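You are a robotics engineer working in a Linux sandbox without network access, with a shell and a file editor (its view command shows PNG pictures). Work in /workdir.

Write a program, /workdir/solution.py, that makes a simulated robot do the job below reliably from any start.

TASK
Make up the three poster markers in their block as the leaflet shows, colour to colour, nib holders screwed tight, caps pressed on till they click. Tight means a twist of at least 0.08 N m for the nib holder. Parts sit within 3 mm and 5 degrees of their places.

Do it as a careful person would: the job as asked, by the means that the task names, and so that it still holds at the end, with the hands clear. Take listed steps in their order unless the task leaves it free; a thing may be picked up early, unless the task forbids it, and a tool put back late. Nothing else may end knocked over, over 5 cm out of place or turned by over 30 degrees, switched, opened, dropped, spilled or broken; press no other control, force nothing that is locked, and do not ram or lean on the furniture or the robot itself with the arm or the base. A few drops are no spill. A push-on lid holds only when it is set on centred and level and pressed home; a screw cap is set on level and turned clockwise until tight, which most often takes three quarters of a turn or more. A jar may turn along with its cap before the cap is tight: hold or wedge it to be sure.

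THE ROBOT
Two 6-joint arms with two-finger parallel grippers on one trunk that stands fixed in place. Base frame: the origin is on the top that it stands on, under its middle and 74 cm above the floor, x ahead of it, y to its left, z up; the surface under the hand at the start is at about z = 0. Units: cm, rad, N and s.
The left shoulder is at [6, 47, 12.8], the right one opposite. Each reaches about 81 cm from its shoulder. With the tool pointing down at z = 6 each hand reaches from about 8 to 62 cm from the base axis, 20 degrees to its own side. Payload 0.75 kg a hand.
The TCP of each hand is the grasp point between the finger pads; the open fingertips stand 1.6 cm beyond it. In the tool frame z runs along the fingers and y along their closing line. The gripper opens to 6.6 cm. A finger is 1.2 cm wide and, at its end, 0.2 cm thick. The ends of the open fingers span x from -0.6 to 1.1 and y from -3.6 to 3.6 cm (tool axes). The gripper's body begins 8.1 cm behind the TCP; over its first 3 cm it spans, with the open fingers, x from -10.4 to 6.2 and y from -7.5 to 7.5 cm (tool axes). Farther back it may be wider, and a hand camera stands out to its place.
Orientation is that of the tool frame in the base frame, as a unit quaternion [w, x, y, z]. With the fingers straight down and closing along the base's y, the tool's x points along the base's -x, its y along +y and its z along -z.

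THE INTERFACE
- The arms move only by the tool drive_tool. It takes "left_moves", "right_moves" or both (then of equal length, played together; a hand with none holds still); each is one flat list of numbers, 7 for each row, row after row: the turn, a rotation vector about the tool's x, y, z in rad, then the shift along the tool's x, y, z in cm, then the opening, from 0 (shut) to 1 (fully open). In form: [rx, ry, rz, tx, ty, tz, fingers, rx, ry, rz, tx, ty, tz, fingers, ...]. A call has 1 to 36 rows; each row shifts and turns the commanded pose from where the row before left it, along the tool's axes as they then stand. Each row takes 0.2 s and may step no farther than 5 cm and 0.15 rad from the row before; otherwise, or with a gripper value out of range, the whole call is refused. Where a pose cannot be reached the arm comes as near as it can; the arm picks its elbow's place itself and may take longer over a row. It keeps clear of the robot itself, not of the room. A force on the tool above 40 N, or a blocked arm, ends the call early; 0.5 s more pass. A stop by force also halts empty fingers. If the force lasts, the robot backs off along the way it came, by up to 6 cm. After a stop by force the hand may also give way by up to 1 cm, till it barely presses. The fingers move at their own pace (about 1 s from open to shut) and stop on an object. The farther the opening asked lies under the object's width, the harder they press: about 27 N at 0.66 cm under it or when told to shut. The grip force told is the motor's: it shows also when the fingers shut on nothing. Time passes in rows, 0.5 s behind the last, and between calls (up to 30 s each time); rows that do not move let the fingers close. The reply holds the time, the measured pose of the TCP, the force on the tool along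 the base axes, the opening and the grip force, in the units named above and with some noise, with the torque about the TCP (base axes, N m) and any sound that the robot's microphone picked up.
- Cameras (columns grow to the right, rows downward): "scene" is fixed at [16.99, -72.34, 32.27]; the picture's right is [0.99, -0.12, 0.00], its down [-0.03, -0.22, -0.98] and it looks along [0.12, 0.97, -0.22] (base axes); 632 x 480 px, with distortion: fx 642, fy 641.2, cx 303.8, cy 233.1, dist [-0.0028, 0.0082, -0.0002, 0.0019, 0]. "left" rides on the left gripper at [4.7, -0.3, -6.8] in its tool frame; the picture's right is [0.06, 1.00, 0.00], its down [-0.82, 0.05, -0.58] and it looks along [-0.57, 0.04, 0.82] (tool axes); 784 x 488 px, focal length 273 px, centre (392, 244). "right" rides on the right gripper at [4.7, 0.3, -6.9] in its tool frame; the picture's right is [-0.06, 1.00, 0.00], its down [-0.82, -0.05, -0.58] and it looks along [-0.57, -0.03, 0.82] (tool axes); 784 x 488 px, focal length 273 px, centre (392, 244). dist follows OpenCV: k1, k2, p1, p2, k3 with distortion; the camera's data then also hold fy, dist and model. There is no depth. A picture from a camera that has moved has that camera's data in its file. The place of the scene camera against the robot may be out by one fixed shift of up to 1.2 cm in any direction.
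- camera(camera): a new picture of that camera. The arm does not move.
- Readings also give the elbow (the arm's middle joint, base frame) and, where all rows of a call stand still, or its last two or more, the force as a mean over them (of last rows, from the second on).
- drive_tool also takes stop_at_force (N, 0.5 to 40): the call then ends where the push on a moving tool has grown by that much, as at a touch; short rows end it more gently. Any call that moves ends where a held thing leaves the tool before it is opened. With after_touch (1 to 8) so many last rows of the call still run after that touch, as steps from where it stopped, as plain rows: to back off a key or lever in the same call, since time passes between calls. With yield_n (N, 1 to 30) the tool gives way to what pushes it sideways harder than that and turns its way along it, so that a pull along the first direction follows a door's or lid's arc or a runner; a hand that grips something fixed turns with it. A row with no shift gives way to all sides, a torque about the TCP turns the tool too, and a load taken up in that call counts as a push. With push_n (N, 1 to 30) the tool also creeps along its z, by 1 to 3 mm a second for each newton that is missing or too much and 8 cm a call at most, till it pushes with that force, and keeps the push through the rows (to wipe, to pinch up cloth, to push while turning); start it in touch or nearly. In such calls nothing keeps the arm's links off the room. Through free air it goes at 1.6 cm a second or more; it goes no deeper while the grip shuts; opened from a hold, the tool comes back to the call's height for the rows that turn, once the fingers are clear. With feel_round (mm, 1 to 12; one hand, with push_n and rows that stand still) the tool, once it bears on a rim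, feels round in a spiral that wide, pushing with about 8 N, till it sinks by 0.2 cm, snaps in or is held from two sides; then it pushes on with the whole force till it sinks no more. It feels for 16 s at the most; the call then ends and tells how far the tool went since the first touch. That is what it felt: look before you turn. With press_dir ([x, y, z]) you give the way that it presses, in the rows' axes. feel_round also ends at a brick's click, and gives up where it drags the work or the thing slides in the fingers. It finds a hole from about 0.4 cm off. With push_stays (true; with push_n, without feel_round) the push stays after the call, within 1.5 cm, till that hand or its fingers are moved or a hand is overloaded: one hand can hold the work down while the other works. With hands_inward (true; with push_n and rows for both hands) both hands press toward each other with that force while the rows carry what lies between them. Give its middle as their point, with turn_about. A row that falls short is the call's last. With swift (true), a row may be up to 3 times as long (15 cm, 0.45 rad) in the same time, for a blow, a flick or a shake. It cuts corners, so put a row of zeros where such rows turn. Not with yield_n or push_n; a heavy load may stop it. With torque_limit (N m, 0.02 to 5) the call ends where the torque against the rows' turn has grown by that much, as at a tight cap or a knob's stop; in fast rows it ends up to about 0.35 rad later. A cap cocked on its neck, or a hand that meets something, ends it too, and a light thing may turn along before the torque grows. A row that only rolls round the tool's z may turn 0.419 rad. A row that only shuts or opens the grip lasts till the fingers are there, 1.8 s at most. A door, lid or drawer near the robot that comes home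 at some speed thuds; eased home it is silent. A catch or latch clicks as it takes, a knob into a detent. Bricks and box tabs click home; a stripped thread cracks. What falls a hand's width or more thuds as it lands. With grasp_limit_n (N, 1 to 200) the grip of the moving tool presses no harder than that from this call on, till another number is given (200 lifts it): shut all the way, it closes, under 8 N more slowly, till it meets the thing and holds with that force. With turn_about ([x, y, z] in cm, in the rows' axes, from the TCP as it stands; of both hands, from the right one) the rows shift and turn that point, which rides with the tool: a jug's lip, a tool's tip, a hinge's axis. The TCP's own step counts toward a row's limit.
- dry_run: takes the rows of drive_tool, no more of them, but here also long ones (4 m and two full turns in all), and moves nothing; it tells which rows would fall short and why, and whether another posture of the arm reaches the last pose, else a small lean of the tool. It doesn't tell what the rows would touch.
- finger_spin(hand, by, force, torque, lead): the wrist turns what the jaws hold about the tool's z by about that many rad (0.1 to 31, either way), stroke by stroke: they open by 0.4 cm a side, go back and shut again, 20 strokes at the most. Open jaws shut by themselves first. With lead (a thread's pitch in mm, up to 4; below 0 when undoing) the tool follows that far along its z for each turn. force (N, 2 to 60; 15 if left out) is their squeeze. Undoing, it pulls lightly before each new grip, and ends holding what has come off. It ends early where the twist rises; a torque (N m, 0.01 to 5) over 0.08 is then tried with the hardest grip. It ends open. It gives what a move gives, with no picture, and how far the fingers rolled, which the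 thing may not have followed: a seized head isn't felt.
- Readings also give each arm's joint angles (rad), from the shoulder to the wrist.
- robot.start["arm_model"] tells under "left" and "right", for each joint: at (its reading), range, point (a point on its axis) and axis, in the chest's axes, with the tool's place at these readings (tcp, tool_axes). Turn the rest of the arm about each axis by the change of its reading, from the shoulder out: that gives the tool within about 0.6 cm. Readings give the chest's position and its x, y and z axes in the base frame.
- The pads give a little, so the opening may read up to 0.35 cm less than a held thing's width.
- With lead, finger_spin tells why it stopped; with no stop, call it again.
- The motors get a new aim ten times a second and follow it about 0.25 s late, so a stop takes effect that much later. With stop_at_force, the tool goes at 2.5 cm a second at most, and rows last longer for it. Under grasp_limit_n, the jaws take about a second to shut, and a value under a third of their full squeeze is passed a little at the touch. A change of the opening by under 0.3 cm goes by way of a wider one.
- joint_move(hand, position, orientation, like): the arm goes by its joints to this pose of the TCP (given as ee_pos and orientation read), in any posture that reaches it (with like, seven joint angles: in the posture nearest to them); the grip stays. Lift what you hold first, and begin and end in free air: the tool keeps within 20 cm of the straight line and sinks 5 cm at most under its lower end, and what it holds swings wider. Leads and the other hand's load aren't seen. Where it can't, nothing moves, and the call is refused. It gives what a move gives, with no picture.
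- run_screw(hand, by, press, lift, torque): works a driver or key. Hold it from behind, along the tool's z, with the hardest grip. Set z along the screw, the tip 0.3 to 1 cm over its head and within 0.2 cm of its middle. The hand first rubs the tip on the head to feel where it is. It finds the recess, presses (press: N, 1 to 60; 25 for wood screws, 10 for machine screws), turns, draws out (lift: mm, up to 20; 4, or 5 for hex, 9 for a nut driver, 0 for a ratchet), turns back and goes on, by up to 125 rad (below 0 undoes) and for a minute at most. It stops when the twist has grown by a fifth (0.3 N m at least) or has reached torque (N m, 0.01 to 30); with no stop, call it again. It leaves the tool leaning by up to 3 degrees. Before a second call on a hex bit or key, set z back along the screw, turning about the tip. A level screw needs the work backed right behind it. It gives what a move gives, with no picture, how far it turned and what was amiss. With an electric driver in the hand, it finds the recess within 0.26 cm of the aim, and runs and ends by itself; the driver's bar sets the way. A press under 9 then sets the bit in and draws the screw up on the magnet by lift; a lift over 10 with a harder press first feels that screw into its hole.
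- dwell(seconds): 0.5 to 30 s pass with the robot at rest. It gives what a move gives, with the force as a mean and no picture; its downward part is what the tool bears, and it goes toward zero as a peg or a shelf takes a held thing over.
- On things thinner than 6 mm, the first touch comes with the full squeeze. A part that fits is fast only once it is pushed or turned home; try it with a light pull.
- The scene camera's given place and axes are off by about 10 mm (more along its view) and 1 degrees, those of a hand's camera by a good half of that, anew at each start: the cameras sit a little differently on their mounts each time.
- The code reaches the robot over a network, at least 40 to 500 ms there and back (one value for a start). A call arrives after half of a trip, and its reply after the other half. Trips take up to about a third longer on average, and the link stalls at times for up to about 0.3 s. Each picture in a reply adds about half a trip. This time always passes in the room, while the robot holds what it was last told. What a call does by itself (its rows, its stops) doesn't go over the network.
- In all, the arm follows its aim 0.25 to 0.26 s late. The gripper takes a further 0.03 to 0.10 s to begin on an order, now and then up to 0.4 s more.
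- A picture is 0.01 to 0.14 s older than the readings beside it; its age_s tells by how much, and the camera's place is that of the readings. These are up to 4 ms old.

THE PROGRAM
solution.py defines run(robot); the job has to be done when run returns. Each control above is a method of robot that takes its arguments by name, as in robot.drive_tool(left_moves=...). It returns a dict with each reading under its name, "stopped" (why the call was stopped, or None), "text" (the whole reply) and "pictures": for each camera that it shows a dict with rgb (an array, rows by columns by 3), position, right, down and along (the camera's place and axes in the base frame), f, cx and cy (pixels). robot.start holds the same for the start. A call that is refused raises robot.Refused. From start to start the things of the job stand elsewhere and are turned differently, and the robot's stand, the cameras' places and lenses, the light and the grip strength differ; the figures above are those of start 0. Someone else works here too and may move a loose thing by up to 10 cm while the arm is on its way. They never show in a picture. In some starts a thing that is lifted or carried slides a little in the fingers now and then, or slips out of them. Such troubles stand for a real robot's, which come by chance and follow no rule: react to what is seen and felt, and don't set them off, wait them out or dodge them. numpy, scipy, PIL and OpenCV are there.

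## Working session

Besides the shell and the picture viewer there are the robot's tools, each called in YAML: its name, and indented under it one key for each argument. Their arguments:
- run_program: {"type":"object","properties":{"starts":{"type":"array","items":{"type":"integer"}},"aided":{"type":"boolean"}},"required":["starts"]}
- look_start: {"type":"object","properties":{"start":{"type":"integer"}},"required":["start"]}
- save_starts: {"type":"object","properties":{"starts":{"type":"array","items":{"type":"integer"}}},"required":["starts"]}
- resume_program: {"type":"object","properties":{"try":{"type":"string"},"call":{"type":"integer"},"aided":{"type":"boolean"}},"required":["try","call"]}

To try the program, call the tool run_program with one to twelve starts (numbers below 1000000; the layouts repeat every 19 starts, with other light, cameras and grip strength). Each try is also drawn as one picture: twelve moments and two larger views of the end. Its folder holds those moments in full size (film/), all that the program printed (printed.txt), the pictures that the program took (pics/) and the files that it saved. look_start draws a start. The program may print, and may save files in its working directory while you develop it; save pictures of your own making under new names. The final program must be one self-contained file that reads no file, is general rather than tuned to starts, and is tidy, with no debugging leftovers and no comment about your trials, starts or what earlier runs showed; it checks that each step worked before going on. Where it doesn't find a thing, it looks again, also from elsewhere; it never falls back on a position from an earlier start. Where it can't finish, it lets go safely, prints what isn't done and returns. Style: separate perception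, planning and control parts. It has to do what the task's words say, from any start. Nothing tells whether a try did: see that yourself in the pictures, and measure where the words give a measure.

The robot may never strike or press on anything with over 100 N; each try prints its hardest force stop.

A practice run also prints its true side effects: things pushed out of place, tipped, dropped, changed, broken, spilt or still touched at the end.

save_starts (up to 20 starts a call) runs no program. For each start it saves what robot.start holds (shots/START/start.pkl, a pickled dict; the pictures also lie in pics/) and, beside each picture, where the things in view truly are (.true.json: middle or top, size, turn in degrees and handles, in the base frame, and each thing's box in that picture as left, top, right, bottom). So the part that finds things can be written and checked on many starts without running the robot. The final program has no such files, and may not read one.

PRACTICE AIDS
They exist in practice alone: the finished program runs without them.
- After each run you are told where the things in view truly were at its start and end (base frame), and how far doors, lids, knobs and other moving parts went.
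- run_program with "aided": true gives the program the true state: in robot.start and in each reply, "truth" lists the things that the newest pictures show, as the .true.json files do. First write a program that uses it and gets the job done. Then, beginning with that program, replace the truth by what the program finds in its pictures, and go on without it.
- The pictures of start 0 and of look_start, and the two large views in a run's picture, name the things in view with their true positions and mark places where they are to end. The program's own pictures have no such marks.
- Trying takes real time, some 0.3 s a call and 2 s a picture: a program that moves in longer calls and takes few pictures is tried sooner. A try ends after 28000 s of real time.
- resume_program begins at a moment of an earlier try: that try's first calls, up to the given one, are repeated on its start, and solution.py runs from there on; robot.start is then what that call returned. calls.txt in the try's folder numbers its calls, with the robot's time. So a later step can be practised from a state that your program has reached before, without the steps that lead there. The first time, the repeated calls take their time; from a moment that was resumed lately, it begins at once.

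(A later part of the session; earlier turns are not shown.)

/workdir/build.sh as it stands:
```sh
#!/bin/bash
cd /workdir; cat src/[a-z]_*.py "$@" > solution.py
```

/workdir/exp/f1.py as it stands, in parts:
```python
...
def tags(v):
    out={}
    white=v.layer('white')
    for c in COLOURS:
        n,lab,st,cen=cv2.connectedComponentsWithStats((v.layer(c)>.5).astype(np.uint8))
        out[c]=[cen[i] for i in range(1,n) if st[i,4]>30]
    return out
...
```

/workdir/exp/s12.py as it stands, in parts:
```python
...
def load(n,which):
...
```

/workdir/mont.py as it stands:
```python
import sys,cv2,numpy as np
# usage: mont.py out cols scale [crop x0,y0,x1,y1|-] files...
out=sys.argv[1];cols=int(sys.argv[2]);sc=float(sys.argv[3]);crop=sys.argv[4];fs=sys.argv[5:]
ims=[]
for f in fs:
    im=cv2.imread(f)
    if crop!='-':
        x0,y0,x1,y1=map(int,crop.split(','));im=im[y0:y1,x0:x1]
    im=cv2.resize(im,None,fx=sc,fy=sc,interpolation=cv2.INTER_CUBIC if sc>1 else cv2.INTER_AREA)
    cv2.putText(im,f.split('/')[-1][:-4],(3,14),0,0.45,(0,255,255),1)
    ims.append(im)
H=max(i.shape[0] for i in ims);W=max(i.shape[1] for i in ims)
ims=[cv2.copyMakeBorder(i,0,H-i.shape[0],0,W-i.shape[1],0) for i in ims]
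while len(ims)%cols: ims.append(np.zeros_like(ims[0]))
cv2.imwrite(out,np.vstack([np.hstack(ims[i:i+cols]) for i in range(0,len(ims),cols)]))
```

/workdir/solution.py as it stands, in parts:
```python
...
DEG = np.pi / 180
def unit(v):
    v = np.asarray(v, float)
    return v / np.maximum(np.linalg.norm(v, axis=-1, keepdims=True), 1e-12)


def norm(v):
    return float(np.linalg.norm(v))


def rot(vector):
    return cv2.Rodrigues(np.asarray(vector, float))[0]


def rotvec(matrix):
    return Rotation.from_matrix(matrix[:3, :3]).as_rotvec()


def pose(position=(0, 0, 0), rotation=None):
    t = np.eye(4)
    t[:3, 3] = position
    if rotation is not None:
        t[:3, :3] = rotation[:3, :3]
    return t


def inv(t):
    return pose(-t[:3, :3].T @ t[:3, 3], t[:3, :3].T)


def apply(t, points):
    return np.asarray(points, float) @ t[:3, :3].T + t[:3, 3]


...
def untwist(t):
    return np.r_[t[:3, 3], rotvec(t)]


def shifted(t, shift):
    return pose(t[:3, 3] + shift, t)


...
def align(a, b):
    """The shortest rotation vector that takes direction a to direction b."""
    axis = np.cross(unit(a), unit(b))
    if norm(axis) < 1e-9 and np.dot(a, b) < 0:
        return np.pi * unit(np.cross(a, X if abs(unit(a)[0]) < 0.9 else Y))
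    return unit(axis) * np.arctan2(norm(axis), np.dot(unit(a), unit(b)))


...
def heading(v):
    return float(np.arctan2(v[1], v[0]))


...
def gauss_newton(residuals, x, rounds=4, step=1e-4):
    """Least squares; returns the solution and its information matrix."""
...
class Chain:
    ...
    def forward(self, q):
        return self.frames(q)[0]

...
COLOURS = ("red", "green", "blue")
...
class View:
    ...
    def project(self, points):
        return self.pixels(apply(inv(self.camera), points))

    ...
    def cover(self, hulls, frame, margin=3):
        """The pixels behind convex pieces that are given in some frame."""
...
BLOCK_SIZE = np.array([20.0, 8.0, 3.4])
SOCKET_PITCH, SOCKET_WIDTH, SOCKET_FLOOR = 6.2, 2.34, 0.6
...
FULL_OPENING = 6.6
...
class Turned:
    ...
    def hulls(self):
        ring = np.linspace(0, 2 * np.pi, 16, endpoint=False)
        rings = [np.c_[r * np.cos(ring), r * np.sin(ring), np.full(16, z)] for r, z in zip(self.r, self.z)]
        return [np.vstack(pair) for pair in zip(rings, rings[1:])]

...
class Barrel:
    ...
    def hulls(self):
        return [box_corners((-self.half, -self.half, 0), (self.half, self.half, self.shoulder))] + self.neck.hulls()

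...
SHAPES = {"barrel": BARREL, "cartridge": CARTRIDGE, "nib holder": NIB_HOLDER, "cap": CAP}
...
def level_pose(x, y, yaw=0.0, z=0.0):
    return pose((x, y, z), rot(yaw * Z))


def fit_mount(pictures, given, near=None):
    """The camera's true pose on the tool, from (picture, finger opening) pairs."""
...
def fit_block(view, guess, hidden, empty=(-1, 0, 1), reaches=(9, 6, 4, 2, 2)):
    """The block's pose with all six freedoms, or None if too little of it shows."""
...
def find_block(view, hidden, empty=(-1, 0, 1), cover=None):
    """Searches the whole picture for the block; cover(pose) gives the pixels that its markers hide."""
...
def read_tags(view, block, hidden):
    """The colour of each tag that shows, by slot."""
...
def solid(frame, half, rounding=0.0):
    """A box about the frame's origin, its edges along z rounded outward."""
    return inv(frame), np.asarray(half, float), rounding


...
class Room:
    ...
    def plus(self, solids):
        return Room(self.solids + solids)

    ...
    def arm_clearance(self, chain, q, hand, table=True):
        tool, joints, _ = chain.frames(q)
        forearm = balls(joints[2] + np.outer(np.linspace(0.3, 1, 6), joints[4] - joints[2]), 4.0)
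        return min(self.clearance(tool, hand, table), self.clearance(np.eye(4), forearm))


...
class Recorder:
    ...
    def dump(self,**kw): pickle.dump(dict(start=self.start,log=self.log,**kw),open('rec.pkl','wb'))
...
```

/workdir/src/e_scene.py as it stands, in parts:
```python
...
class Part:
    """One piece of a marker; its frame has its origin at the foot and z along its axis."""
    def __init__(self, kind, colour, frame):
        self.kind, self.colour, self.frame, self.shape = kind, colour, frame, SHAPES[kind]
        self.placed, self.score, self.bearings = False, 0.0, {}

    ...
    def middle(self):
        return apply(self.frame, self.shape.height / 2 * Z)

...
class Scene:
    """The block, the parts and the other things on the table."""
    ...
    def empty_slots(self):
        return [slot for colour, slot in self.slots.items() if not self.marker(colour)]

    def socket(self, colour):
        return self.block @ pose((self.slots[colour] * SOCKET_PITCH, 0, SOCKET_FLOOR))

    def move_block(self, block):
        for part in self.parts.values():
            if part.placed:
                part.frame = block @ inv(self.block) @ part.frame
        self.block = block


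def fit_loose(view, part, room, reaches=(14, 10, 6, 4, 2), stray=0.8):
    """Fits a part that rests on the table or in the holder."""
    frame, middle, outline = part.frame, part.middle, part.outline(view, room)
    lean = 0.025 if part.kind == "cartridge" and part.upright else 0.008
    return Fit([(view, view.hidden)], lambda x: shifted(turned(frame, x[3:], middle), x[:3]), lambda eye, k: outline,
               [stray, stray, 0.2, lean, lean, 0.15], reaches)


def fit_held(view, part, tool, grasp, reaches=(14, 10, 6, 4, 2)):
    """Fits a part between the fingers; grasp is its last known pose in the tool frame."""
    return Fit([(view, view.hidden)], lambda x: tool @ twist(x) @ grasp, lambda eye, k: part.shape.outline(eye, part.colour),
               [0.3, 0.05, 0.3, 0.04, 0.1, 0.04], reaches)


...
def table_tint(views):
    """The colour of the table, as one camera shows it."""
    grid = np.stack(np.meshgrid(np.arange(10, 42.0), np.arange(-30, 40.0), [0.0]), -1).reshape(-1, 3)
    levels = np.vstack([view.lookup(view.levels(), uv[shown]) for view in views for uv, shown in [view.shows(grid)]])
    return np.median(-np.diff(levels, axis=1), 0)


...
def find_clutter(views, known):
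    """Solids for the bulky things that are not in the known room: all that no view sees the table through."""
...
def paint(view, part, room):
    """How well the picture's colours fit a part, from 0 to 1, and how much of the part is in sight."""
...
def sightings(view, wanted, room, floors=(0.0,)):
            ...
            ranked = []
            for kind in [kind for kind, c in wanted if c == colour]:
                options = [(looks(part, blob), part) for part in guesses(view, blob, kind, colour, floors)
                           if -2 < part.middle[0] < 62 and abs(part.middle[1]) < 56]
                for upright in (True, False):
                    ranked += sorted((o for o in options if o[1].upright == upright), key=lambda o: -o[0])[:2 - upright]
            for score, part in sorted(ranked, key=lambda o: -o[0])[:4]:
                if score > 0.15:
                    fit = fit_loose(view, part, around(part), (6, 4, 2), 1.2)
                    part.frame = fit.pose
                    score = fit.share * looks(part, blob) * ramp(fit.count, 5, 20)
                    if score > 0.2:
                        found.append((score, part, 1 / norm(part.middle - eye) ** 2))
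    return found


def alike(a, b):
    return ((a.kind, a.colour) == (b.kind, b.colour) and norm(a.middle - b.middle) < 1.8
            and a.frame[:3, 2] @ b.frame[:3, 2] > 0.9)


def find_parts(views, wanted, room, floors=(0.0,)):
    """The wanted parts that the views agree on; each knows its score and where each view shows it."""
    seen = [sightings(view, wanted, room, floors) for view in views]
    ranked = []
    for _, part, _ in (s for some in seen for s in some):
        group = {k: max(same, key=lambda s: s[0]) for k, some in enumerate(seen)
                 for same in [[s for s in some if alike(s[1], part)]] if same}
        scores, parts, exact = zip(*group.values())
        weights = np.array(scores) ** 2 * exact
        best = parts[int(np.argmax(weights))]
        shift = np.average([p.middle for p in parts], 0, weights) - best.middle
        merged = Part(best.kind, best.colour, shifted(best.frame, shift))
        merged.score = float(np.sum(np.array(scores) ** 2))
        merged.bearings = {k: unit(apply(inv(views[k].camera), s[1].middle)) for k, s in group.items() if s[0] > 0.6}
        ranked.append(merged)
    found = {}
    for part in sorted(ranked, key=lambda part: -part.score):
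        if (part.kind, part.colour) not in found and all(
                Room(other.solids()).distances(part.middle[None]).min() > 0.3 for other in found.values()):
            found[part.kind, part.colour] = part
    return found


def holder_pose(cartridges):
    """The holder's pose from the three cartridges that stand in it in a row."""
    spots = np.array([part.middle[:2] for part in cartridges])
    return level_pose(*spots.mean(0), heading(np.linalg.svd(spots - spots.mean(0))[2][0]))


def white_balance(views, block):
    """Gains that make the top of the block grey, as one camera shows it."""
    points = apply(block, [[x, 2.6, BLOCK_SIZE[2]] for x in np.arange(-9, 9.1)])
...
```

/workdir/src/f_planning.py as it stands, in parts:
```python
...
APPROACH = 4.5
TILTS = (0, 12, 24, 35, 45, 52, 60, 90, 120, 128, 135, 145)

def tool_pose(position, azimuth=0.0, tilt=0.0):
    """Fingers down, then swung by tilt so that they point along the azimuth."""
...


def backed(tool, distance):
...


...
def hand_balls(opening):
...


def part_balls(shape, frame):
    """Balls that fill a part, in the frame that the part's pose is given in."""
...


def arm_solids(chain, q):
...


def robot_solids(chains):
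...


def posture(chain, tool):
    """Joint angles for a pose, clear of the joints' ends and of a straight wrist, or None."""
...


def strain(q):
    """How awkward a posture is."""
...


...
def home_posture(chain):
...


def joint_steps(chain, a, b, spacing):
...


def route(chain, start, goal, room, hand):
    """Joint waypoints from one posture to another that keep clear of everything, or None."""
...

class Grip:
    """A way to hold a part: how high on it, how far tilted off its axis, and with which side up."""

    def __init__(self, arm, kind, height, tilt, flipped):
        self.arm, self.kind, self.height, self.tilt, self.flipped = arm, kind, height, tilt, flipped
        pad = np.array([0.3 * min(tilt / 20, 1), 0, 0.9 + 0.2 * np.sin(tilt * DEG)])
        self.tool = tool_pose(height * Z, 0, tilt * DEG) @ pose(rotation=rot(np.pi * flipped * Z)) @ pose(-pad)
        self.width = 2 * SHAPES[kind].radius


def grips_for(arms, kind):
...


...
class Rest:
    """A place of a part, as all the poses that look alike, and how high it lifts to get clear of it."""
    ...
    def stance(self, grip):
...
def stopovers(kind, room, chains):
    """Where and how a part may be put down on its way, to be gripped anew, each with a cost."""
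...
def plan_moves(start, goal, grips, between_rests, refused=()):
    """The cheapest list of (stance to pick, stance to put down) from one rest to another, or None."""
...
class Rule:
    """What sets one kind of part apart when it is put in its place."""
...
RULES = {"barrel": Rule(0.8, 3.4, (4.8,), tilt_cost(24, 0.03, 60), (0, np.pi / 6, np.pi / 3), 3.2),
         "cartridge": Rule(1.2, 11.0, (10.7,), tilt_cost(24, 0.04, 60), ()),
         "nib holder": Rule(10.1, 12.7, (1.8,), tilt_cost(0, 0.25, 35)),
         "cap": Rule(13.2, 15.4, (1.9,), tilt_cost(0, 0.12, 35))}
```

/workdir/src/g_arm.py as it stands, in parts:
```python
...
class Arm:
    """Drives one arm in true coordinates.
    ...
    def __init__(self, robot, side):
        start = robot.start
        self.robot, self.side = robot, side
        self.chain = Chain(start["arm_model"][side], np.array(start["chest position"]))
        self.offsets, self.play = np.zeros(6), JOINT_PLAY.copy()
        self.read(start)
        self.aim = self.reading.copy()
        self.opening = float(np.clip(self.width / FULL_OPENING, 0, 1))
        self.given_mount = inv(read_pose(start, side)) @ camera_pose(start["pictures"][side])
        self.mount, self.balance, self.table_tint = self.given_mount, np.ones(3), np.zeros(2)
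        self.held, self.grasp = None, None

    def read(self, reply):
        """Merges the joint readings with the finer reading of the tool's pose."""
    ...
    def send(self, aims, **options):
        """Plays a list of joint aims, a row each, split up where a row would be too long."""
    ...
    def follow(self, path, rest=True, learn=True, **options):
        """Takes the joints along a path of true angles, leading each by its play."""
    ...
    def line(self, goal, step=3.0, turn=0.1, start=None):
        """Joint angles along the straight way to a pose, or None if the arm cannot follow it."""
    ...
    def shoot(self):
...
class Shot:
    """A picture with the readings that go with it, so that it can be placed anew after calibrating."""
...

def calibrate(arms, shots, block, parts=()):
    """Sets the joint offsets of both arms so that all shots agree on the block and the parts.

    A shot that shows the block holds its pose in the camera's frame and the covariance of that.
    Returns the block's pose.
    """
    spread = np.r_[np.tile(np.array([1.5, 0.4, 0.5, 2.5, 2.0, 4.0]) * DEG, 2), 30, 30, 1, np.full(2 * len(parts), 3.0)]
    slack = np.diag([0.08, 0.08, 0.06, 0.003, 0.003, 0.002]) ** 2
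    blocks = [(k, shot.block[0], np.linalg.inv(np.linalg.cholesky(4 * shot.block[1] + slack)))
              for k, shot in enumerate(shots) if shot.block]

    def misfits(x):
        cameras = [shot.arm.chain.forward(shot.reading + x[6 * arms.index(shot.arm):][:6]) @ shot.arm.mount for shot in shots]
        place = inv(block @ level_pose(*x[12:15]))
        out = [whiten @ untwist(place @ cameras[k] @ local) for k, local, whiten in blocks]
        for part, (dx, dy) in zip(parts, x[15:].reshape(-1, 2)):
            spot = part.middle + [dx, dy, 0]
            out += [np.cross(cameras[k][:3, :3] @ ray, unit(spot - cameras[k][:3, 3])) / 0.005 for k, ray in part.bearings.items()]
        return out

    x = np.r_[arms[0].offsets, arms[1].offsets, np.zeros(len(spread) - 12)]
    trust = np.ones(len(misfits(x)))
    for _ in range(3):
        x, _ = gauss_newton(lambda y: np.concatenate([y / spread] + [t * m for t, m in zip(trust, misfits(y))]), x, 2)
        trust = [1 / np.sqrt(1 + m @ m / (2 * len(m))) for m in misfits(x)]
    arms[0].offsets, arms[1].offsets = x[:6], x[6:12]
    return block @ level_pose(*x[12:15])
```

```bash
cd /workdir && ./py - <<'EOF'
e=open('src/e_scene.py').read()
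e=e.replace('''        merged.bearings = {k: unit(apply(inv(views[k].camera), s[1].middle)) for k, s in group.items() if s[0] > 0.6}
''','')
e=e.replace('''        group = {k: max(same, key=lambda s: s[0]) for k, some in enumerate(seen)
                 for same in [[s for s in some if alike(s[1], part)]] if same}
        scores, parts, exact = zip(*group.values())
''','''        groups = [[s for s in some if alike(s[1], part)] for some in seen]
        scores, parts, exact = zip(*[max(group, key=lambda s: s[0]) for group in groups if group])
''')
e=e.replace('agree on; each knows its score and where each view shows it.','agree on, each with its score.')
e=e.replace('self.placed, self.score, self.bearings = False, 0.0, {}','self.placed, self.lost, self.score = False, False, 0.0')
e=e.replace('reaches=(14, 10, 6, 4, 2), stray=0.8):','reaches=(14, 10, 6, 4, 2), stray=(0.8, 0.8, 0.2)):').replace('[stray, stray, 0.2, lean, lean, 0.15]','[*stray, lean, lean, 0.15]')
e=e.replace('(6, 4, 2), 1.2)','(6, 4, 2), (1.2, 1.2, 0.03))')
open('src/e_scene.py','w').write(e)
g=open('src/g_arm.py').read()
i=g.index('def calibrate(')
g=g[:i]+'''def calibrate(arms, shots, block):
    """Sets the joint offsets of both arms so that all shots agree on the block; returns its pose.

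    A shot that shows the block holds its pose in the camera's frame and the covariance of that.
    """
    spread = np.r_[np.tile(np.array([1.5, 0.4, 0.5, 2.5, 2.0, 4.0]) * DEG, 2), 30, 30, 1]
    slack = np.diag([0.08, 0.08, 0.06, 0.003, 0.003, 0.002]) ** 2
    shots = [shot for shot in shots if shot.block]
    whiten = [np.linalg.inv(np.linalg.cholesky(4 * shot.block[1] + slack)) for shot in shots]

    def misfits(x):
        place = inv(block @ level_pose(*x[12:]))
        tools = [shot.arm.chain.forward(shot.reading + x[6 * arms.index(shot.arm):][:6]) for shot in shots]
        return np.array([w @ untwist(place @ tool @ shot.arm.mount @ shot.block[0]) for shot, tool, w in zip(shots, tools, whiten)])

    x, trust = np.r_[arms[0].offsets, arms[1].offsets, 0, 0, 0], 1.0
    for _ in range(2):
        x, _ = gauss_newton(lambda y: np.r_[y / spread, (trust * misfits(y)).ravel()], x, 3)
        trust = 1 / np.sqrt(1 + np.sum(misfits(x) ** 2, 1, keepdims=True) / 25)
    arms[0].offsets, arms[1].offsets = x[:6], x[6:12]
    return block @ level_pose(*x[12:])
'''
open('src/g_arm.py','w').write(g)
f=open('src/f_planning.py').read()
f=f.replace('''class Grip:''','''def survey_poses(chain, further=False):
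    """Tool poses high over the table from which a hand's camera sees its half of it."""
    side = np.sign(chain.shoulder[1])
    spots = FURTHER_VIEWS if further else FIRST_VIEWS
    return [tool_pose((x, side * y, z), side * azimuth * DEG, tilt * DEG) for x, y, z, azimuth, tilt in spots]


def vantages(chain, room, point, local, tilts=(0, 15, 30, 45)):
    """Postures that bring a point to a given place in the tool frame, the easiest first."""
    found = []
    for tilt in tilts:
        for azimuth in np.arange(12) * np.pi / 6:
            q = posture(chain, tool_pose(point, azimuth, tilt * DEG) @ pose(-np.array(local)))
            if q is not None and room.arm_clearance(chain, q, hand_balls(FULL_OPENING)) > 2.5:
                found.append((strain(q) + 0.02 * abs(tilt - tilts[0]), azimuth, q))
    return [(azimuth, q) for _, azimuth, q in sorted(found, key=lambda f: f[0])]


class Grip:''')
f=f.replace('''TILTS = (''','''FIRST_VIEWS = ((24, 42, 28, -90, 0), (20, 38, 28, -90, 25), (33, 18, 26, -90, 0), (17, 16, 28, -90, 25), (27, 12, 27, 0, 30))
FURTHER_VIEWS = ((22, 30, 26, 0, 0), (34, 34, 26, 0, 15), (22, 8, 26, -45, 0), (30, 10, 26, -120, 10), (26, 26, 26, 90, 0))
TILTS = (''')
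f=f.replace('"cartridge": Rule(1.2, 11.0, (10.7,)','"cartridge": Rule(1.9, 11.0, (10.7,)')
open('src/f_planning.py','w').write(f)
EOF
cat > src/h_hands.py <<'EOF'


# ======================================================================
# Control: moving, looking, picking up and putting down
# ======================================================================

class Setback(Exception):
    """A step did not work out; the job makes things safe, looks again and tries anew."""


class Hands:
    """Both arms in the scene, and the skills that all steps share."""

    def __init__(self, robot):
        self.robot = robot
        self.arms = [Arm(robot, side) for side in ("left", "right")]
        self.chains = [arm.chain for arm in self.arms]
        self.scene = Scene(robot_solids(self.chains))

    def other(self, arm):
        return self.arms[1 - self.arms.index(arm)]

    def room_for(self, arm, *without):
        other = self.other(arm)
        return self.scene.room(arm.held, *without).plus(arm_solids(other.chain, other.q))

    def look(self, arm):
        return arm.shoot().view()

    def drive(self, arm, path, **options):
        done = arm.follow(path, **options)
        self.check_hold(arm)
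        if not done:
            raise Setback(f"the {arm.side} arm was stopped")

    def check_hold(self, arm):
        part = arm.held
        if part and arm.width < part.shape.radius:
            part.frame, part.lost, arm.held = arm.tool @ arm.grasp, True, None
            raise Setback(f"the {part} slipped out of the fingers")

    def travel(self, arm, goal):
        """Takes the arm round everything to a pose or to joint angles."""
        q = posture(arm.chain, goal) if goal.ndim == 2 else goal
        hand = hand_balls(arm.width if arm.held else max(arm.width, arm.opening * FULL_OPENING))
        if arm.held:
            hand = np.vstack([hand, part_balls(arm.held.shape, arm.grasp)])
        way = None if q is None else route(arm.chain, arm.q, q, self.room_for(arm), hand)
        if way is None:
            raise Setback(f"the {arm.side} arm has no free way")
        path = [arm.q]
        for waypoint in way:
            path += joint_steps(arm.chain, path[-1], waypoint, 4.0 if arm.held else 5.0)[0]
        self.drive(arm, path[1:])

    def slide(self, arm, goal, within=None, step=3.0, **options):
        """Moves the tool straight to a pose, and again till it is within so many cm of it."""
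        for _ in range(3 if within else 1):
            path = arm.line(goal, step)
            if path is None:
                raise Setback(f"the {arm.side} arm does not reach")
            self.drive(arm, path, **options)
            if within and norm(arm.tool[:3, 3] - goal[:3, 3]) < within:
                break

    def park(self, arm):
        home = home_posture(arm.chain)
        if np.abs(arm.q - home).max() > 0.15:
            self.travel(arm, home)

    def tour(self, further=False):
        """Shots of the whole table, from one arm after the other."""
        shots = []
        for arm in self.arms:
            self.park(self.other(arm))
            arm.opening = 1.0
            for tool in survey_poses(arm.chain, further):
                if posture(arm.chain, tool) is not None:
                    self.travel(arm, tool)
                    shots.append(arm.shoot())
        return shots

    def survey(self):
        """Calibrates cameras and arms, and finds the block, the parts and what is in the way."""
        scene, shots = self.scene, [Shot(arm, self.robot.start["pictures"][arm.side]) for arm in self.arms]
        wanted = [(kind, colour) for kind in SHAPES for colour in COLOURS]
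        scene.clutter = [solid(pose((25, 0, 6)), (25, 38, 7))]
        for arm in self.arms:
            arm.grip(FULL_OPENING / 2)
        narrow = [arm.shoot() for arm in self.arms]
        for further in (False, True):
            shots += self.tour(further)
            for arm, extra in zip(self.arms, narrow):
                pictures = [(shot.picture, shot.width) for shot in [s for s in shots if s.arm is arm][1:4] + [extra]]
                arm.mount = fit_mount(pictures, arm.given_mount, fit_mount(pictures[:1], arm.given_mount)[0])[0]
            if self.place_block(shots):
                views, scene.clutter, scene.parts = [shot.view() for shot in shots], [], {}
                scene.clutter = find_clutter(views, scene.room())
                scene.parts = find_parts(views, wanted, scene.room())
                if len(scene.parts) == len(wanted) and min(part.score for part in scene.parts.values()) > 0.5:
                    break
        if len(scene.slots) < 3:
            raise Setback("the block was not found")
        standing = [part for part in scene.parts.values() if part.kind == "cartridge" and part.upright]
        scene.holder = holder_pose(standing) if len(standing) > 1 else None

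    def place_block(self, shots):
        scene, fits = self.scene, []
        for shot in shots:
            view = shot.view()
            fit = find_block(view, view.hidden)
            if fit:
                shot.block = inv(view.camera) @ fit.pose, np.linalg.inv(fit.info)
                fits.append((fit, read_tags(view, fit.pose, view.hidden)))
        if not fits:
            return False
        fits.sort(key=lambda f: -f[0].sigma[:3].max())
        colours = {slot: colour for _, tags in fits for slot, colour in tags.items()}
        scene.slots = {colour: slot for slot, colour in colours.items()}
        best = fits[-1][0].pose
        scene.block = calibrate(self.arms, shots, level_pose(*best[:2, 3], heading(best[:3, 0])))
        for arm in self.arms:
            arm.balance = arm.balance * white_balance([shot.view() for shot in shots if shot.arm is arm], scene.block)
            arm.table_tint = table_tint([shot.view() for shot in shots if shot.arm is arm])
        return True

    def pick(self, part, stance, rise):
        """Grips a part as planned, after a last look at it, and lifts it."""
        arm, grip = stance.grip.arm, stance.grip
        self.park(self.other(arm))
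        arm.opening = stance.opening / FULL_OPENING
        self.travel(arm, backed(stance.tool, APPROACH))
        frame = self.sight_loose(arm, part) @ inv(part.frame) @ stance.part
        if part.kind != "barrel" and part.upright:
            frame = pose(frame[:3, 3], rot(align(stance.part[:3, 2], frame[:3, 2])) @ stance.part[:3, :3])
        tool, part.frame = frame @ grip.tool, frame
        self.slide(arm, backed(tool, 2.2))
        self.slide(arm, tool, within=0.18)
        grasp = inv(arm.tool) @ frame
        arm.grip(0)
        if abs(arm.width + 0.15 - grip.width) > 0.3:
            part.lost = True
            raise Setback(f"the fingers did not close on the {part}")
        arm.held, arm.grasp = part, shifted(grasp, -apply(grasp, grip.height * Z)[1] * Y)
        self.slide(arm, shifted(arm.tool, rise * Z), step=1.5)
        self.sight_held(arm, self.look(arm))

    def sight_loose(self, arm, part):
        """The exact pose of a part that should be before the fingers."""
        view, room = self.look(arm), self.scene.room(part)
        fit = fit_loose(view, part, room, (24, 16, 10, 6, 4, 2))
        seen = Part(part.kind, part.colour, fit.pose)
        if fit.share * paint(view, seen, room)[0] < (0.15 if part.kind == "cartridge" else 0.4):
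            part.lost = True
            raise Setback(f"the {part} is not where it was")
        return fit.pose

    def sight_held(self, arm, view):
        """Renews the held part's pose in the fingers."""
        fit = fit_held(view, arm.held, arm.tool, arm.grasp)
        if fit.share > 0.3:
            arm.grasp = inv(arm.tool) @ fit.pose
        return fit

    def release(self, arm, opening):
        """Opens the fingers and draws them back from the part."""
        part = arm.held
        part.frame, arm.held = arm.tool @ arm.grasp, None
        arm.grip(opening)
        self.slide(arm, shifted(backed(arm.tool, APPROACH), 0.3 * Z))

    def put_down(self, arm, stance):
        part = arm.held
        self.travel(arm, shifted(stance.part @ inv(arm.grasp), 2.5 * Z))
        self.sight_held(arm, self.look(arm))
        tool = stance.part @ inv(arm.grasp)
        self.slide(arm, shifted(tool, 0.8 * Z))
        self.slide(arm, shifted(tool, -0.25 * Z), step=0.4, learn=False)
        self.release(arm, stance.opening)
        part.frame = pose(part.frame[:3, 3] * [1, 1, 0] + stance.part[2, 3] * Z, stance.part)
        part.frame = self.sight_loose(arm, part)
EOF
cat > src/i_job.py <<'EOF'


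# ======================================================================
# Control: the job, step by step as in the leaflet
# ======================================================================

class Job(Hands):
    def plan(self, part):
        """The grips that take a part to its place, by way of the table if need be."""
        scene, rule = self.scene, RULES[part.kind]
        room = scene.room(part)
        in_holder = part.kind == "cartridge" and part.upright
        start = Rest(part.kind, part.frame, room, HOLDER_SIZE[2] + 0.7 if in_holder else 2.5)
        place = scene.socket(part.colour) @ pose((rule.foot - SOCKET_FLOOR) * Z)
        goal = Rest(part.kind, place, room, rule.mouth - rule.foot + 1.0, final=True)
        moves = plan_moves(start, goal, grips_for(self.arms, part.kind), lambda: stopovers(part.kind, room, self.chains))[1]
        if moves is None:
            raise Setback(f"no grip takes the {part} to its place")
        return moves, start.rise

    def bring(self, part):
        while not part.placed:
            moves, rise = self.plan(part)
            (pick, put), arm = moves[0], moves[0][0].grip.arm
            self.pick(part, pick, rise)
            if len(moves) > 1:
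                self.put_down(arm, put)
            else:
                getattr(self, "set_" + part.kind.split()[0])(arm, put)
                part.placed = True

    def order(self, kind):
        """The parts of one step, those for the farther sockets first."""
        parts = [part for part in self.scene.parts.values() if part.kind == kind and not part.placed]
        side = np.mean([part.middle[1] for part in parts] or [0])
        shoulder = self.chains[int(side < 0)].shoulder
        return sorted(parts, key=lambda part: -norm(self.scene.socket(part.colour)[:3, 3] - shoulder))

    def sight_block(self, arm, view):
        scene = self.scene
        hidden = view.hidden.copy()
        for part in scene.parts.values():
            frame = arm.tool @ arm.grasp if part is arm.held else part.frame
            if part is arm.held or part.placed:
                hidden |= view.cover(part.shape.hulls(), frame)
        fit = fit_block(view, scene.block, hidden, scene.empty_slots(), (20, 14, 9, 6, 4, 2, 2))
        if fit:
            scene.move_block(fit.pose)
        return fit

    def set_barrel(self, arm, stance):
        part, scene = arm.held, self.scene
        square = level_pose(0, 0, heading(scene.block[:3, :3].T @ stance.part[:3, 0]), BLOCK_SIZE[2] - SOCKET_FLOOR)

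        def over(height):
            return shifted(scene.socket(part.colour) @ square, height * Z) @ inv(arm.grasp)

        self.travel(arm, shifted(backed(over(1.5), 4.5), -1.5 * Z))
        for height in (1.0, 0.5):
            view = self.look(arm)
            self.sight_held(arm, view)
            self.sight_block(arm, view)
            self.slide(arm, over(height), within=0.1 if height < 1 else None)
        self.slide(arm, over(-0.8), step=0.3, learn=False)
        if (arm.tool[2, 3] - over(0)[2, 3]) > -0.4:
            self.feel(arm, 6, 4)
        self.slide(arm, over(SOCKET_FLOOR - BLOCK_SIZE[2] - 0.2), step=0.5, learn=False)
        self.release(arm, stance.opening)

    def feel(self, arm, push, spiral):
        down = [float(v) for v in arm.tool[:3, :3].T @ -Z]
        arm.send([arm.aim] * 4, push_n=push, feel_round=spiral, press_dir=down)
        arm.aim = arm.reading.copy()
        self.check_hold(arm)
EOF
cat > exp/harness.py <<'EOF'


import pickle, time, os, copy, traceback
np.set_printoptions(precision=2, suppress=True, linewidth=220)
CFG=eval(open('/workdir/cfg.txt').read())
class Recorder:
    def __init__(self,robot,base=0):
        self.robot=robot; self.start=robot.start; self.Refused=robot.Refused; self.log=[]; self.base=base; self.t=0; self.truth=None
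    @property
    def n(self): return self.base+len(self.log)
    def __getattr__(self,name):
        def call(**kw):
            r=getattr(self.robot,name)(**kw)
            s=dict(r); s['pictures']={k:{a:b for a,b in p.items() if a!='rgb'} for k,p in r.get('pictures',{}).items()}
            self.log.append((name,kw,s)); self.t=r.get('time_s',self.t)
            if name=='camera': self.truth=r.get('truth')
            else:
                b=brief(r)
                if b: say('   <<',name,{k:v for k,v in kw.items() if 'moves' not in k and k!='press_dir'},b)
            return r
        return call
def brief(r): return ' | '.join(l for l in r['text'].split('\n') if l.strip() and not l.startswith(('left_','right_','chest','truth','time_s','left joints','right joints','stops so far')))[:420]
TXT=open('log.txt','w'); REC=None; VIEWS=[]
def say(*a): print('[%d %.0fs]'%(REC.n,REC.t),*a,file=TXT,flush=True)
def draw(v,items,name,s=1.5):
    im=cv2.resize(np.clip(v.image[:,:,::-1]*1.25,0,255).astype(np.uint8),None,fx=s,fy=s,interpolation=cv2.INTER_CUBIC)
    for P in items:
        for p in v.project(P):
            q=(p+.5)*s-.5
            if np.abs(q).max()<1e4: cv2.circle(im,(int(round(q[0])),int(round(q[1]))),1,(0,255,255),-1)
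    cv2.imwrite(name+'.jpg',im)
def logged(name):
    f=globals()[name]
    def g(view,*a,**k):
        r=f(view,*a,**k)
        if hasattr(view,'tag'):
            if r is None: say(' ',name,'None'); draw(view,view.drawn,'f%03d'%view.tag)
            else:
                say(' ',name,r.x[:3],r.x[3:]/DEG,'share %.2f n %d'%(r.share,r.count),'sig',r.sigma[:3])
                view.drawn+=[apply(r.pose,m.points) for m in r.matches[:1]]; draw(view,view.drawn,'f%03d'%view.tag)
        return r
    globals()[name]=g
for _n in ('fit_loose','fit_held','fit_marker','fit_block'): logged(_n)
_look,_slide=Hands.look,Hands.slide
def look(self,arm):
    v=_look(self,arm); v.tag=REC.n; v.drawn=[]; v.truth=REC.truth
    VIEWS.append(dict(n=REC.n,side=arm.side,camera=v.camera,tool=arm.tool,width=arm.width,balance=arm.balance,tint=arm.table_tint,held=arm.held and (arm.held.kind,arm.held.colour),grasp=arm.grasp,block=self.scene.block,parts={k:(p.frame,p.placed) for k,p in self.scene.parts.items()},tools=[a.tool for a in self.arms]))
    return v
def slide(self,arm,goal,*a,**k):
    try: _slide(self,arm,goal,*a,**k)
    finally: say('  slide',arm.side[0],goal[:3,3],'err',arm.tool[:3,3]-goal[:3,3],(rotvec(arm.tool@inv(goal))/DEG).round(1),'F',arm.force,'w',arm.width)
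Hands.look,Hands.slide=look,slide
_plan=Job.plan
def plan(self,part):
    t=time.process_time(); moves,rise=_plan(self,part)
    say('PLAN',part,part.middle,' > '.join('%s%d%s'%(a.grip.arm.side[0],a.grip.tilt,'f'*a.grip.flipped)+('' if b.part[2,2]>.5 else '_') for a,b in moves),'%.0fs'%(time.process_time()-t)); return moves,rise
Job.plan=plan
def snapshot(job,**extra):
    def arm(a): return {k:v for k,v in a.__dict__.items() if k not in('robot','chain','held')}|dict(held=a.held and (a.held.kind,a.held.colour))
    S=job.scene
    d=dict(start={k:v for k,v in job.robot.start.items()},arms=[arm(a) for a in job.arms],scene={k:v for k,v in S.__dict__.items() if k!='parts'},
           parts={k:{a:b for a,b in p.__dict__.items() if a!='shape'} for k,p in S.parts.items()},extra=extra)
    pickle.dump(d,open('state_%d.pkl'%REC.n,'wb')); say('SNAP')
def begin(robot):
    global REC
    if not CFG.get('resume'):
        REC=Recorder(robot); return Job(REC)
    run,n=CFG['resume']; d=pickle.load(open('/workdir/runs/%s/state_%d.pkl'%(run,n),'rb'))
    REC=Recorder(robot,n); REC.start=d['start']; job=Job(REC); job.scene.__dict__.update(d['scene']); job.extra=d['extra']
    for k,p in d['parts'].items(): job.scene.parts[k]=Part(*k,p['frame']); job.scene.parts[k].__dict__.update(p)
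    for a,s in zip(job.arms,d['arms']): a.__dict__.update(s); a.held=a.held and job.scene.parts[a.held]
    return job
def finish():
    pickle.dump(dict(start=REC.start,log=REC.log,views=VIEWS,base=REC.base),open('rec.pkl','wb'))
def run(robot):
    job=begin(robot)
    try: experiment(job)
    except Exception: say(traceback.format_exc()[-700:]); print('EXC')
    finally: finish()
EOF
cat > exp/x1.py <<'EOF'
def experiment(job):
    job.survey(); S=job.scene
    say('slots',S.slots,{str(p):round(p.score,1) for p in S.parts.values()}); snapshot(job)
    for part in job.order('barrel'):
        job.bring(part); snapshot(job)
    for a in job.arms: job.park(a)
    snapshot(job)
EOF
echo "{}" > cfg.txt; ./build.sh exp/harness.py exp/x1.py && ./py -m pyflakes solution.py 2>&1 | head; ./py -c "import ast;ast.parse(open('solution.py').read())"
```

```text
python3.13: No module named pyflakes
```

run_program:
  starts: [57,60]
  aided: true

```text
start 57: the program ran to its end; ended at 195 s after 80 calls; force stops 1, the hardest at 40 N; side effects: poster barrel green is still touched; picture: runs/017_start57/film.png
truly, at the start (base frame, cm): marker block middle [24.8, 9.0, 1.7], turned 165.0 degrees; marker barrel middle [32.3, 35.0, 1.1], turned -85.0 degrees; ink cartridge middle [30.9, -19.4, 6.4], turned -75.0 degrees; marker barrel middle [17.8, 21.4, 1.1], turned -116.0 degrees; ink cartridge middle [32.1, -23.8, 6.4], turned -75.0 degrees; marker barrel middle [38.4, 28.3, 1.1], turned -104.0 degrees; ink cartridge middle [29.7, -15.1, 6.4], turned -75.0 degrees; nib holder middle [22.9, -10.1, 2.7], turned -55.0 degrees; marker cap middle [46.6, 0.8, 1.6], turned 56.0 degrees; nib holder middle [29.9, -6.6, 2.7], turned 134.0 degrees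; marker cap middle [46.1, 5.5, 1.6], turned 71.0 degrees; nib holder middle [9.9, 0.5, 2.7], turned 100.0 degrees; marker cap middle [36.0, -3.9, 1.6], turned -21.0 degrees; cartridge holder middle [30.9, -19.4, 2.0], turned -75.0 degrees; memo cube middle [36.0, -32.0, 2.5], turned -94.0 degrees; memo cube middle [26.5, -31.5, 2.5], turned -87.0 degrees
truly, at the end (base frame, cm): marker block middle [24.8, 9.2, 1.7], turned 166.0 degrees; marker barrel middle [30.8, 7.7, 5.9], turned 166.0 degrees; ink cartridge middle [30.9, -19.4, 6.4], turned -75.0 degrees; marker barrel middle [24.8, 9.2, 5.9], turned 167.0 degrees; ink cartridge middle [32.1, -23.8, 6.4], turned -75.0 degrees; marker barrel middle [18.8, 10.6, 8.4], turned -17.0 degrees; ink cartridge middle [29.7, -15.1, 6.4], turned -75.0 degrees; nib holder middle [22.9, -10.1, 2.7], turned -55.0 degrees; marker cap middle [46.6, 0.8, 1.6], turned 56.0 degrees; nib holder middle [29.9, -6.6, 2.7], turned 134.0 degrees; marker cap middle [46.1, 5.5, 1.6], turned 71.0 degrees; nib holder middle [9.9, 0.5, 2.7], turned 100.0 degrees; marker cap middle [36.0, -3.9, 1.6], turned -21.0 degrees; memo cube middle [26.0, -41.0, 2.5], turned -85.0 degrees; memo cube middle [35.5, -41.5, 2.5], turned -96.0 degrees; memo cube middle [26.5, -31.5, 2.5], turned -87.0 degrees
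EXC

start 60: the program ran to its end; ended at 190 s after 109 calls; force stops 0; side effects: none; picture: runs/017_start60/film.png
truly, at the start (base frame, cm): marker block middle [27.3, 15.3, 1.7], turned -21.0 degrees; marker barrel middle [27.8, 39.0, 1.1], turned -97.0 degrees; ink cartridge middle [39.9, -15.3, 6.4], turned -101.0 degrees; marker barrel middle [27.1, 28.3, 1.1], turned -90.0 degrees; ink cartridge middle [39.0, -19.8, 6.4], turned -101.0 degrees; marker barrel middle [42.2, 26.0, 1.1], turned -88.0 degrees; ink cartridge middle [40.8, -10.9, 6.4], turned -101.0 degrees; nib holder middle [31.0, 3.8, 2.7], turned -161.0 degrees; marker cap middle [23.5, 4.3, 1.6], turned 93.0 degrees; nib holder middle [25.6, -6.2, 2.7], turned 156.0 degrees; marker cap middle [29.3, -15.1, 1.6], turned 156.0 degrees; nib holder middle [15.5, -10.4, 2.7], turned -173.0 degrees; marker cap middle [36.3, 0.1, 1.6], turned -60.0 degrees; cartridge holder middle [39.9, -15.3, 2.0], turned -101.0 degrees; marker leaflet middle [58.9, 9.9, 13.3], turned -91.0 degrees; memo cube middle [36.0, -27.0, 2.5], turned -94.0 degrees
truly, at the end (base frame, cm): marker block middle [27.3, 15.3, 1.7], turned -21.0 degrees; marker barrel middle [21.4, 17.5, 5.9], turned -20.0 degrees; ink cartridge middle [39.9, -15.3, 6.4], turned -101.0 degrees; marker barrel middle [27.3, 15.3, 5.9], turned -21.0 degrees; ink cartridge middle [39.0, -19.8, 6.4], turned -101.0 degrees; marker barrel middle [33.1, 13.1, 5.9], turned 159.0 degrees; ink cartridge middle [40.8, -10.9, 6.4], turned -101.0 degrees; nib holder middle [31.0, 3.8, 2.7], turned -161.0 degrees; marker cap middle [23.5, 4.3, 1.6], turned 93.0 degrees; nib holder middle [25.6, -6.2, 2.7], turned 156.0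 degrees; marker cap middle [29.3, -15.1, 1.6], turned 156.0 degrees; nib holder middle [15.5, -10.4, 2.7], turned -173.0 degrees; marker cap middle [36.3, 0.1, 1.6], turned -60.0 degrees; memo cube middle [26.0, -36.0, 2.5], turned -85.0 degrees; memo cube middle [35.5, -36.5, 2.5], turned -96.0 degrees; memo cube middle [26.5, -26.5, 2.5], turned -87.0 degrees
```

```bash
cd /workdir && sed -n '1,200p' runs/017_start57/log.txt | cut -c1-250 | tail -64
```

```text
[29 65s]   fit_loose [ 0.07 -0.12 -0.3 ] [0.74 0.55 0.13] share 0.87 n 86 sig [0.01 0.01 0.03]
[30 67s]   slide l [34.44 35.32  3.11] err [ 0.22 -0.17 -0.01] [-0.4 -0.1 -0. ] F [ 2.9 -1.2  0.8] w 4.41
[31 68s]   slide l [33.05 35.25  1.41] err [-0.08  0.02 -0.14] [0.  0.2 0.4] F [ 0.4 -0.7 -1.5] w 4.41
[33 71s]   slide l [32.98 35.23  3.77] err [-0.17  0.03 -0.2 ] [0.2 0.7 0.3] F [-2.5  0.6 -2.2] w 2.09
[34 71s]   fit_held [ 0.06  0.01 -0.03] [ 0.39 -1.52  0.27] share 0.81 n 54 sig [0.02 0.01 0.01]
[36 79s]   fit_held [0.01 0.   0.04] [ 0.93 -0.03  0.78] share 0.51 n 40 sig [0.04 0.01 0.03]
[36 79s]   fit_block [ 0.06  0.07 -0.05] [ 0.49 -0.27 -0.16] share 1.00 n 110 sig [0.01 0.02 0.01]
[37 81s]   slide l [31.02  8.12  9.99] err [-0.12  0.05  0.1 ] [ 0.2 -0.4 -0. ] F [-1.   1.1 -0.9] w 2.09
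[38 81s]   fit_held [-0.01  0.    0.03] [0.17 0.31 0.07] share 0.63 n 50 sig [0.04 0.01 0.02]
[38 81s]   fit_block [ 0.    0.02 -0.02] [-0.19  0.   -0.01] share 1.00 n 62 sig [0.01 0.02 0.01]
[40 85s]   slide l [31.01  8.09  9.48] err [ 0.01 -0.   -0.03] [ 0.2  0.  -0.1] F [-2.1  0.8 -1. ] w 2.09
[41 87s]   slide l [31.01  8.09  8.18] err [ 0.13 -0.2   0.73] [-0.8 -0.6 -0.1] F [ 0.3 -1.2  3.4] w 2.09
[42 95s]    << drive_tool {'push_n': 6, 'feel_round': 4} the left tool went since the first touch: [-0.24, 0.31, -2.57] | stopped in row 4 (left hand): it sank and bears again, or is held from two sides; the commanded pose is now the measured one
[43 96s]   slide l [31.01  8.09  6.18] err [-0.1  -0.15  0.14] [-0.3 -0.2 -0. ] F [-1.1 -2.1  0.1] w 2.09
[45 99s]   slide l [31.73 11.5   9.41] err [-0.16  0.16 -0.26] [ 0.2  0.3 -0. ] F [ 3.5 -1.6 -0.1] w 3.19
[45 99s] SNAP
[45 99s] PLAN blue barrel [17.96 21.65  1.08] l60 0s
[48 110s]   fit_loose [ 0.02 -0.05 -0.13] [ 0.06  0.41 -0.42] share 0.93 n 79 sig [0.01 0.01 0.02]
[49 112s]   slide l [19.43 20.88  3.62] err [ 0.08 -0.2   0.13] [-0.2 -0.3  0.4] F [ 1.7 -2.  -0.3] w 4.38
[50 113s]   slide l [18.43 21.38  1.72] err [-0.01  0.12  0.12] [-0.1 -0.1  0.1] F [-0.2  0.8 -0.2] w 4.38
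[52 116s]   slide l [18.43 21.49  4.35] err [ 0.06  0.01 -0.15] [ 0.4 -0.2 -0. ] F [ 0.1 -0.2 -1.9] w 2.09
[53 116s]   fit_held [ 0.06  0.   -0.01] [ 0.49 -0.55  0.32] share 0.91 n 61 sig [0.02 0.   0.01]
[55 124s]   fit_held [0.06 0.02 0.09] [ 1.12 -0.88  0.74] share 0.82 n 64 sig [0.02 0.01 0.01]
[55 124s]   fit_block [0.03 0.03 0.07] [ 0.27 -0.01  0.17] share 0.98 n 83 sig [0.01 0.02 0.01]
[56 126s]   slide l [25.09 10.12 10.06] err [-0.21 -0.   -0.1 ] [ 0.2  0.3 -0.1] F [-4.4  2.3 -0.8] w 2.09
[57 126s]   fit_held [-0.01 -0.01 -0.06] [-0.2   0.26 -0.15] share 0.85 n 66 sig [0.02 0.01 0.01]
[57 126s]   fit_block None
[59 130s]   slide l [25.09 10.07  9.52] err [ 0.01  0.02 -0.02] [-0.  -0.2 -0.2] F [-1.2 -0.2  0.2] w 2.09
[60 132s]   slide l [25.09 10.07  8.22] err [ 0.31 -0.26  0.71] [-1.1 -0.3  0.6] F [-0.9 -2.1  4.5] w 2.09
[61 143s]    << drive_tool {'push_n': 6, 'feel_round': 4} the left tool went since the first touch: [-0.23, 0.31, -2.57] | stopped in row 4 (left hand): it sank and bears again, or is held from two sides; the commanded pose is now the measured one
[62 145s]   slide l [25.09 10.07  6.22] err [-0.02  0.03  0.12] [-0.5 -0.3  0.2] F [-1.8  0.8  1.1] w 2.09
[64 148s]   slide l [25.9  13.92  8.85] err [-0.01  0.09 -0.19] [-0.4  0.1  0.2] F [-1.1  0.8 -1.7] w 3.19
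[64 148s] SNAP
[64 148s] PLAN green barrel [38.45 28.64  1.08] l45f 1s
[66 153s]   fit_loose [-0.08 -0.07 -0.31] [-0.42  0.61 -0.66] share 0.87 n 87 sig [0.02 0.01 0.02]
[67 155s]   slide l [40.13 28.16  3.26] err [ 0.01  0.16 -0.61] [0.1 0.4 0.2] F [ 1.  0. -1.] w 4.38
[68 157s]   slide l [38.6  28.52  1.72] err [-0.09 -0.02 -0.11] [-0.1  0.1  0. ] F [ 5.9 -1.4 -0.6] w 4.38
[70 160s]   slide l [38.52 28.51  4.08] err [-0.12 -0.01 -0.15] [0.1 0.2 0.1] F [ 2.1  0.1 -0.8] w 2.09
[71 160s]   fit_held [ 0.02  0.03 -0.08] [-0.5  -0.14  0.19] share 0.67 n 48 sig [0.01 0.01 0.01]
[74 169s]   fit_held [-0.19 -0.01  0.21] [ 1.84  0.9  -1.46] share 0.65 n 46 sig [0.01 0.01 0.01]
[74 169s]   fit_block None
[75 171s]   slide l [18.65 10.04  9.89] err [ 0.04 -0.08 -0.34] [ 0.5 -0.3  0.1] F [ 1.4 -5.3 -1.4] w 2.09
[76 171s]   fit_held [ 0.09 -0.09  0.13] [1.18 2.03 0.56] share 0.59 n 41 sig [0.01 0.02 0.02]
[76 171s]   fit_block None
[77 173s]   slide l [18.68  9.87  9.42] err [ 0.01 -0.07  0.01] [-0.1 -0.2  0.2] F [ 1.  -6.2  0.2] w 2.09
[78 176s]   slide l [18.68  9.87  8.12] err [0.03 0.1  0.62] [-0.1 -0.5 -0. ] F [-1.3  0.3  6.3] w 2.09
[79 193s]    << drive_tool {'push_n': 6, 'feel_round': 4} the left tool went since the first touch: [-0.41, 0.58, -0.12]
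[80 195s]    << drive_tool {} stopped in row 6 (left hand): the force on the tool passed its limit at 40 N (the readings are from after the stop); the commanded pose is now the measured one
[80 195s]   slide l [18.68  9.87  6.12] err [-0.07  0.22  2.51] [-0.6 -0.4 -0.5] F [ 0.7 -6.4  3.9] w 2.09
[80 195s] tr(self, "set_" + part.kind.split()[0])(arm, put)
    ~~~~~~~~~~~~~~~~~~~~~~~~~~~~~~~~~~~~~~~~~~~~^^^^^^^^^^
  File "solution.py", line 1691, in set_barrel
    self.slide(arm, over(SOCKET_FLOOR - BLOCK_SIZE[2] - 0.2), step=0.5, learn=False)
    ~~~~~~~~~~^^^^^^^^^^^^^^^^^^^^^^^^^^^^^^^^^^^^^^^^^^^^^^^^^^^^^^^^^^^^^^^^^^^^^^
  File "solution.py", line 1748, in slide
    try: _slide(self,arm,goal,*a,**k)
         ~~~~~~^^^^^^^^^^^^^^^^^^^^^^
  File "solution.py", line 1505, in slide
    self.drive(arm, path, **options)
    ~~~~~~~~~~^^^^^^^^^^^^^^^^^^^^^^
  File "solution.py", line 1477, in drive
    raise Setback(f"the {arm.side} arm was stopped")
<run_path>.Setback: the left arm was stopped
```

```bash
cd /workdir && wc -l src/*.py | tail -12; grep -v "slide\|SNAP" runs/017_start60/log.txt | cut -c1-170 | grep -v "fit_loose" ; grep -B0 "8\.[0-9]*\] err" runs/017_start60/log.txt | cut -c1-120; cd runs/017_start57; ../../py ../../mont.py ../../view/m.png 2 0.62 - f036.jpg f057.jpg f074.jpg f076.jpg
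```

```text
  235 src/a_geometry.py
  254 src/b_vision.py
  176 src/c_shapes.py
   86 src/d_finding.py
  244 src/e_scene.py
  292 src/f_planning.py
  156 src/g_arm.py
  181 src/h_hands.py
   74 src/i_job.py
 1698 total
[26 41s] slots {'green': 1, 'red': -1, 'blue': 0} {'green cap': 11.3, 'red cap': 6.3, 'red nib holder': 5.6, 'blue cap': 5.0, 'blue nib holder': 4.9, 'green barrel': 4.8,
[26 41s] PLAN green barrel [43.07 25.93  1.08] l90_ > l52 1s
[34 65s]   fit_held [ 0.02  0.01 -0.03] [ 0.63 -0.13 -0.05] share 0.81 n 50 sig [0.   0.01 0.01]
[36 70s]   fit_held [-0.12 -0.01  0.51] [-1.58  4.27  0.11] share 0.91 n 69 sig [0.01 0.01 0.01]
[41 76s] PLAN green barrel [11.67  7.42  0.91] l90_ > l52 1s
[49 86s]   fit_held [-0.01 -0.01 -0.04] [-1.36 -0.69  0.31] share 0.90 n 56 sig [0.   0.01 0.01]
[51 88s]   fit_held [ 0. -0.  0.] [-0.39 -0.04 -0.  ] share 0.90 n 57 sig [0.   0.01 0.01]
[56 94s] PLAN green barrel [11.47  7.42  0.97] l60 0s
[63 102s]   fit_held [ 0.05 -0.01  0.03] [-0.74 -0.1  -0.17] share 0.82 n 53 sig [0.02 0.   0.01]
[65 108s]   fit_held [-0.03 -0.    0.1 ] [-0.2   0.88 -0.05] share 0.77 n 50 sig [0.02 0.   0.01]
[65 108s]   fit_block [-0.27 -0.16  0.01] [ 0.01  0.1  -0.08] share 1.00 n 115 sig [0.01 0.02 0.01]
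[67 110s]   fit_held [0.01 0.   0.01] [ 0.47 -0.45  0.17] share 0.78 n 50 sig [0.03 0.   0.01]
[67 110s]   fit_block [ 0.04  0.06 -0.01] [ 0.1   0.05 -0.05] share 0.98 n 90 sig [0.01 0.02 0.01]
[74 122s] PLAN blue barrel [27.9  28.24  1.08] l52 0s
[81 134s]   fit_held [ 0.08 -0.   -0.08] [-0.2  -0.68 -0.24] share 0.84 n 56 sig [0.02 0.   0.01]
[83 140s]   fit_held [0.04 0.   0.06] [ 0.14 -0.73  0.1 ] share 0.74 n 51 sig [0.02 0.   0.01]
[83 140s]   fit_block [0.18 0.13 0.06] [ 0.17 -0.52  0.24] share 0.97 n 96 sig [0.01 0.02 0.01]
[85 142s]   fit_held [ 0.02  0.   -0.01] [-0.15 -0.08 -0.13] share 0.71 n 48 sig [0.02 0.   0.01]
[85 142s]   fit_block [-0.04 -0.02 -0.03] [-0.06 -0.04 -0.16] share 0.98 n 65 sig [0.01 0.02 0.01]
[91 152s] PLAN red barrel [28.61 38.95  1.08] l52 0s
[98 166s]   fit_held [ 0.11 -0.01  0.  ] [-0.25 -0.88 -0.17] share 0.76 n 51 sig [0.03 0.   0.01]
[100 172s]   fit_held [-0.18  0.01  0.24] [0.49 2.37 0.39] share 0.70 n 47 sig [0.03 0.01 0.01]
[100 172s]   fit_block [0.05 0.07 0.04] [ 0.07 -0.02  0.13] share 1.00 n 45 sig [0.01 0.03 0.02]
[102 173s]   fit_held [-0.01 -0.    0.02] [ 0.08 -0.02  0.04] share 0.72 n 48 sig [0.03 0.   0.01]
[102 173s]   fit_block None
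[88 148s]   slide l [27.66 14.59  8.45] err [0.06 0.14 0.  ] [ 0.1  0.1 -0.1] F [-0.6  1.2 -0.8] w 2.1
--
[105 179s]   slide l [21.86 16.66  8.41] err [ 0.06  0.1  -0.  ] [0.2 0.1 0.1] F [ 0.3  1.1 -1.5] w 2.1
```

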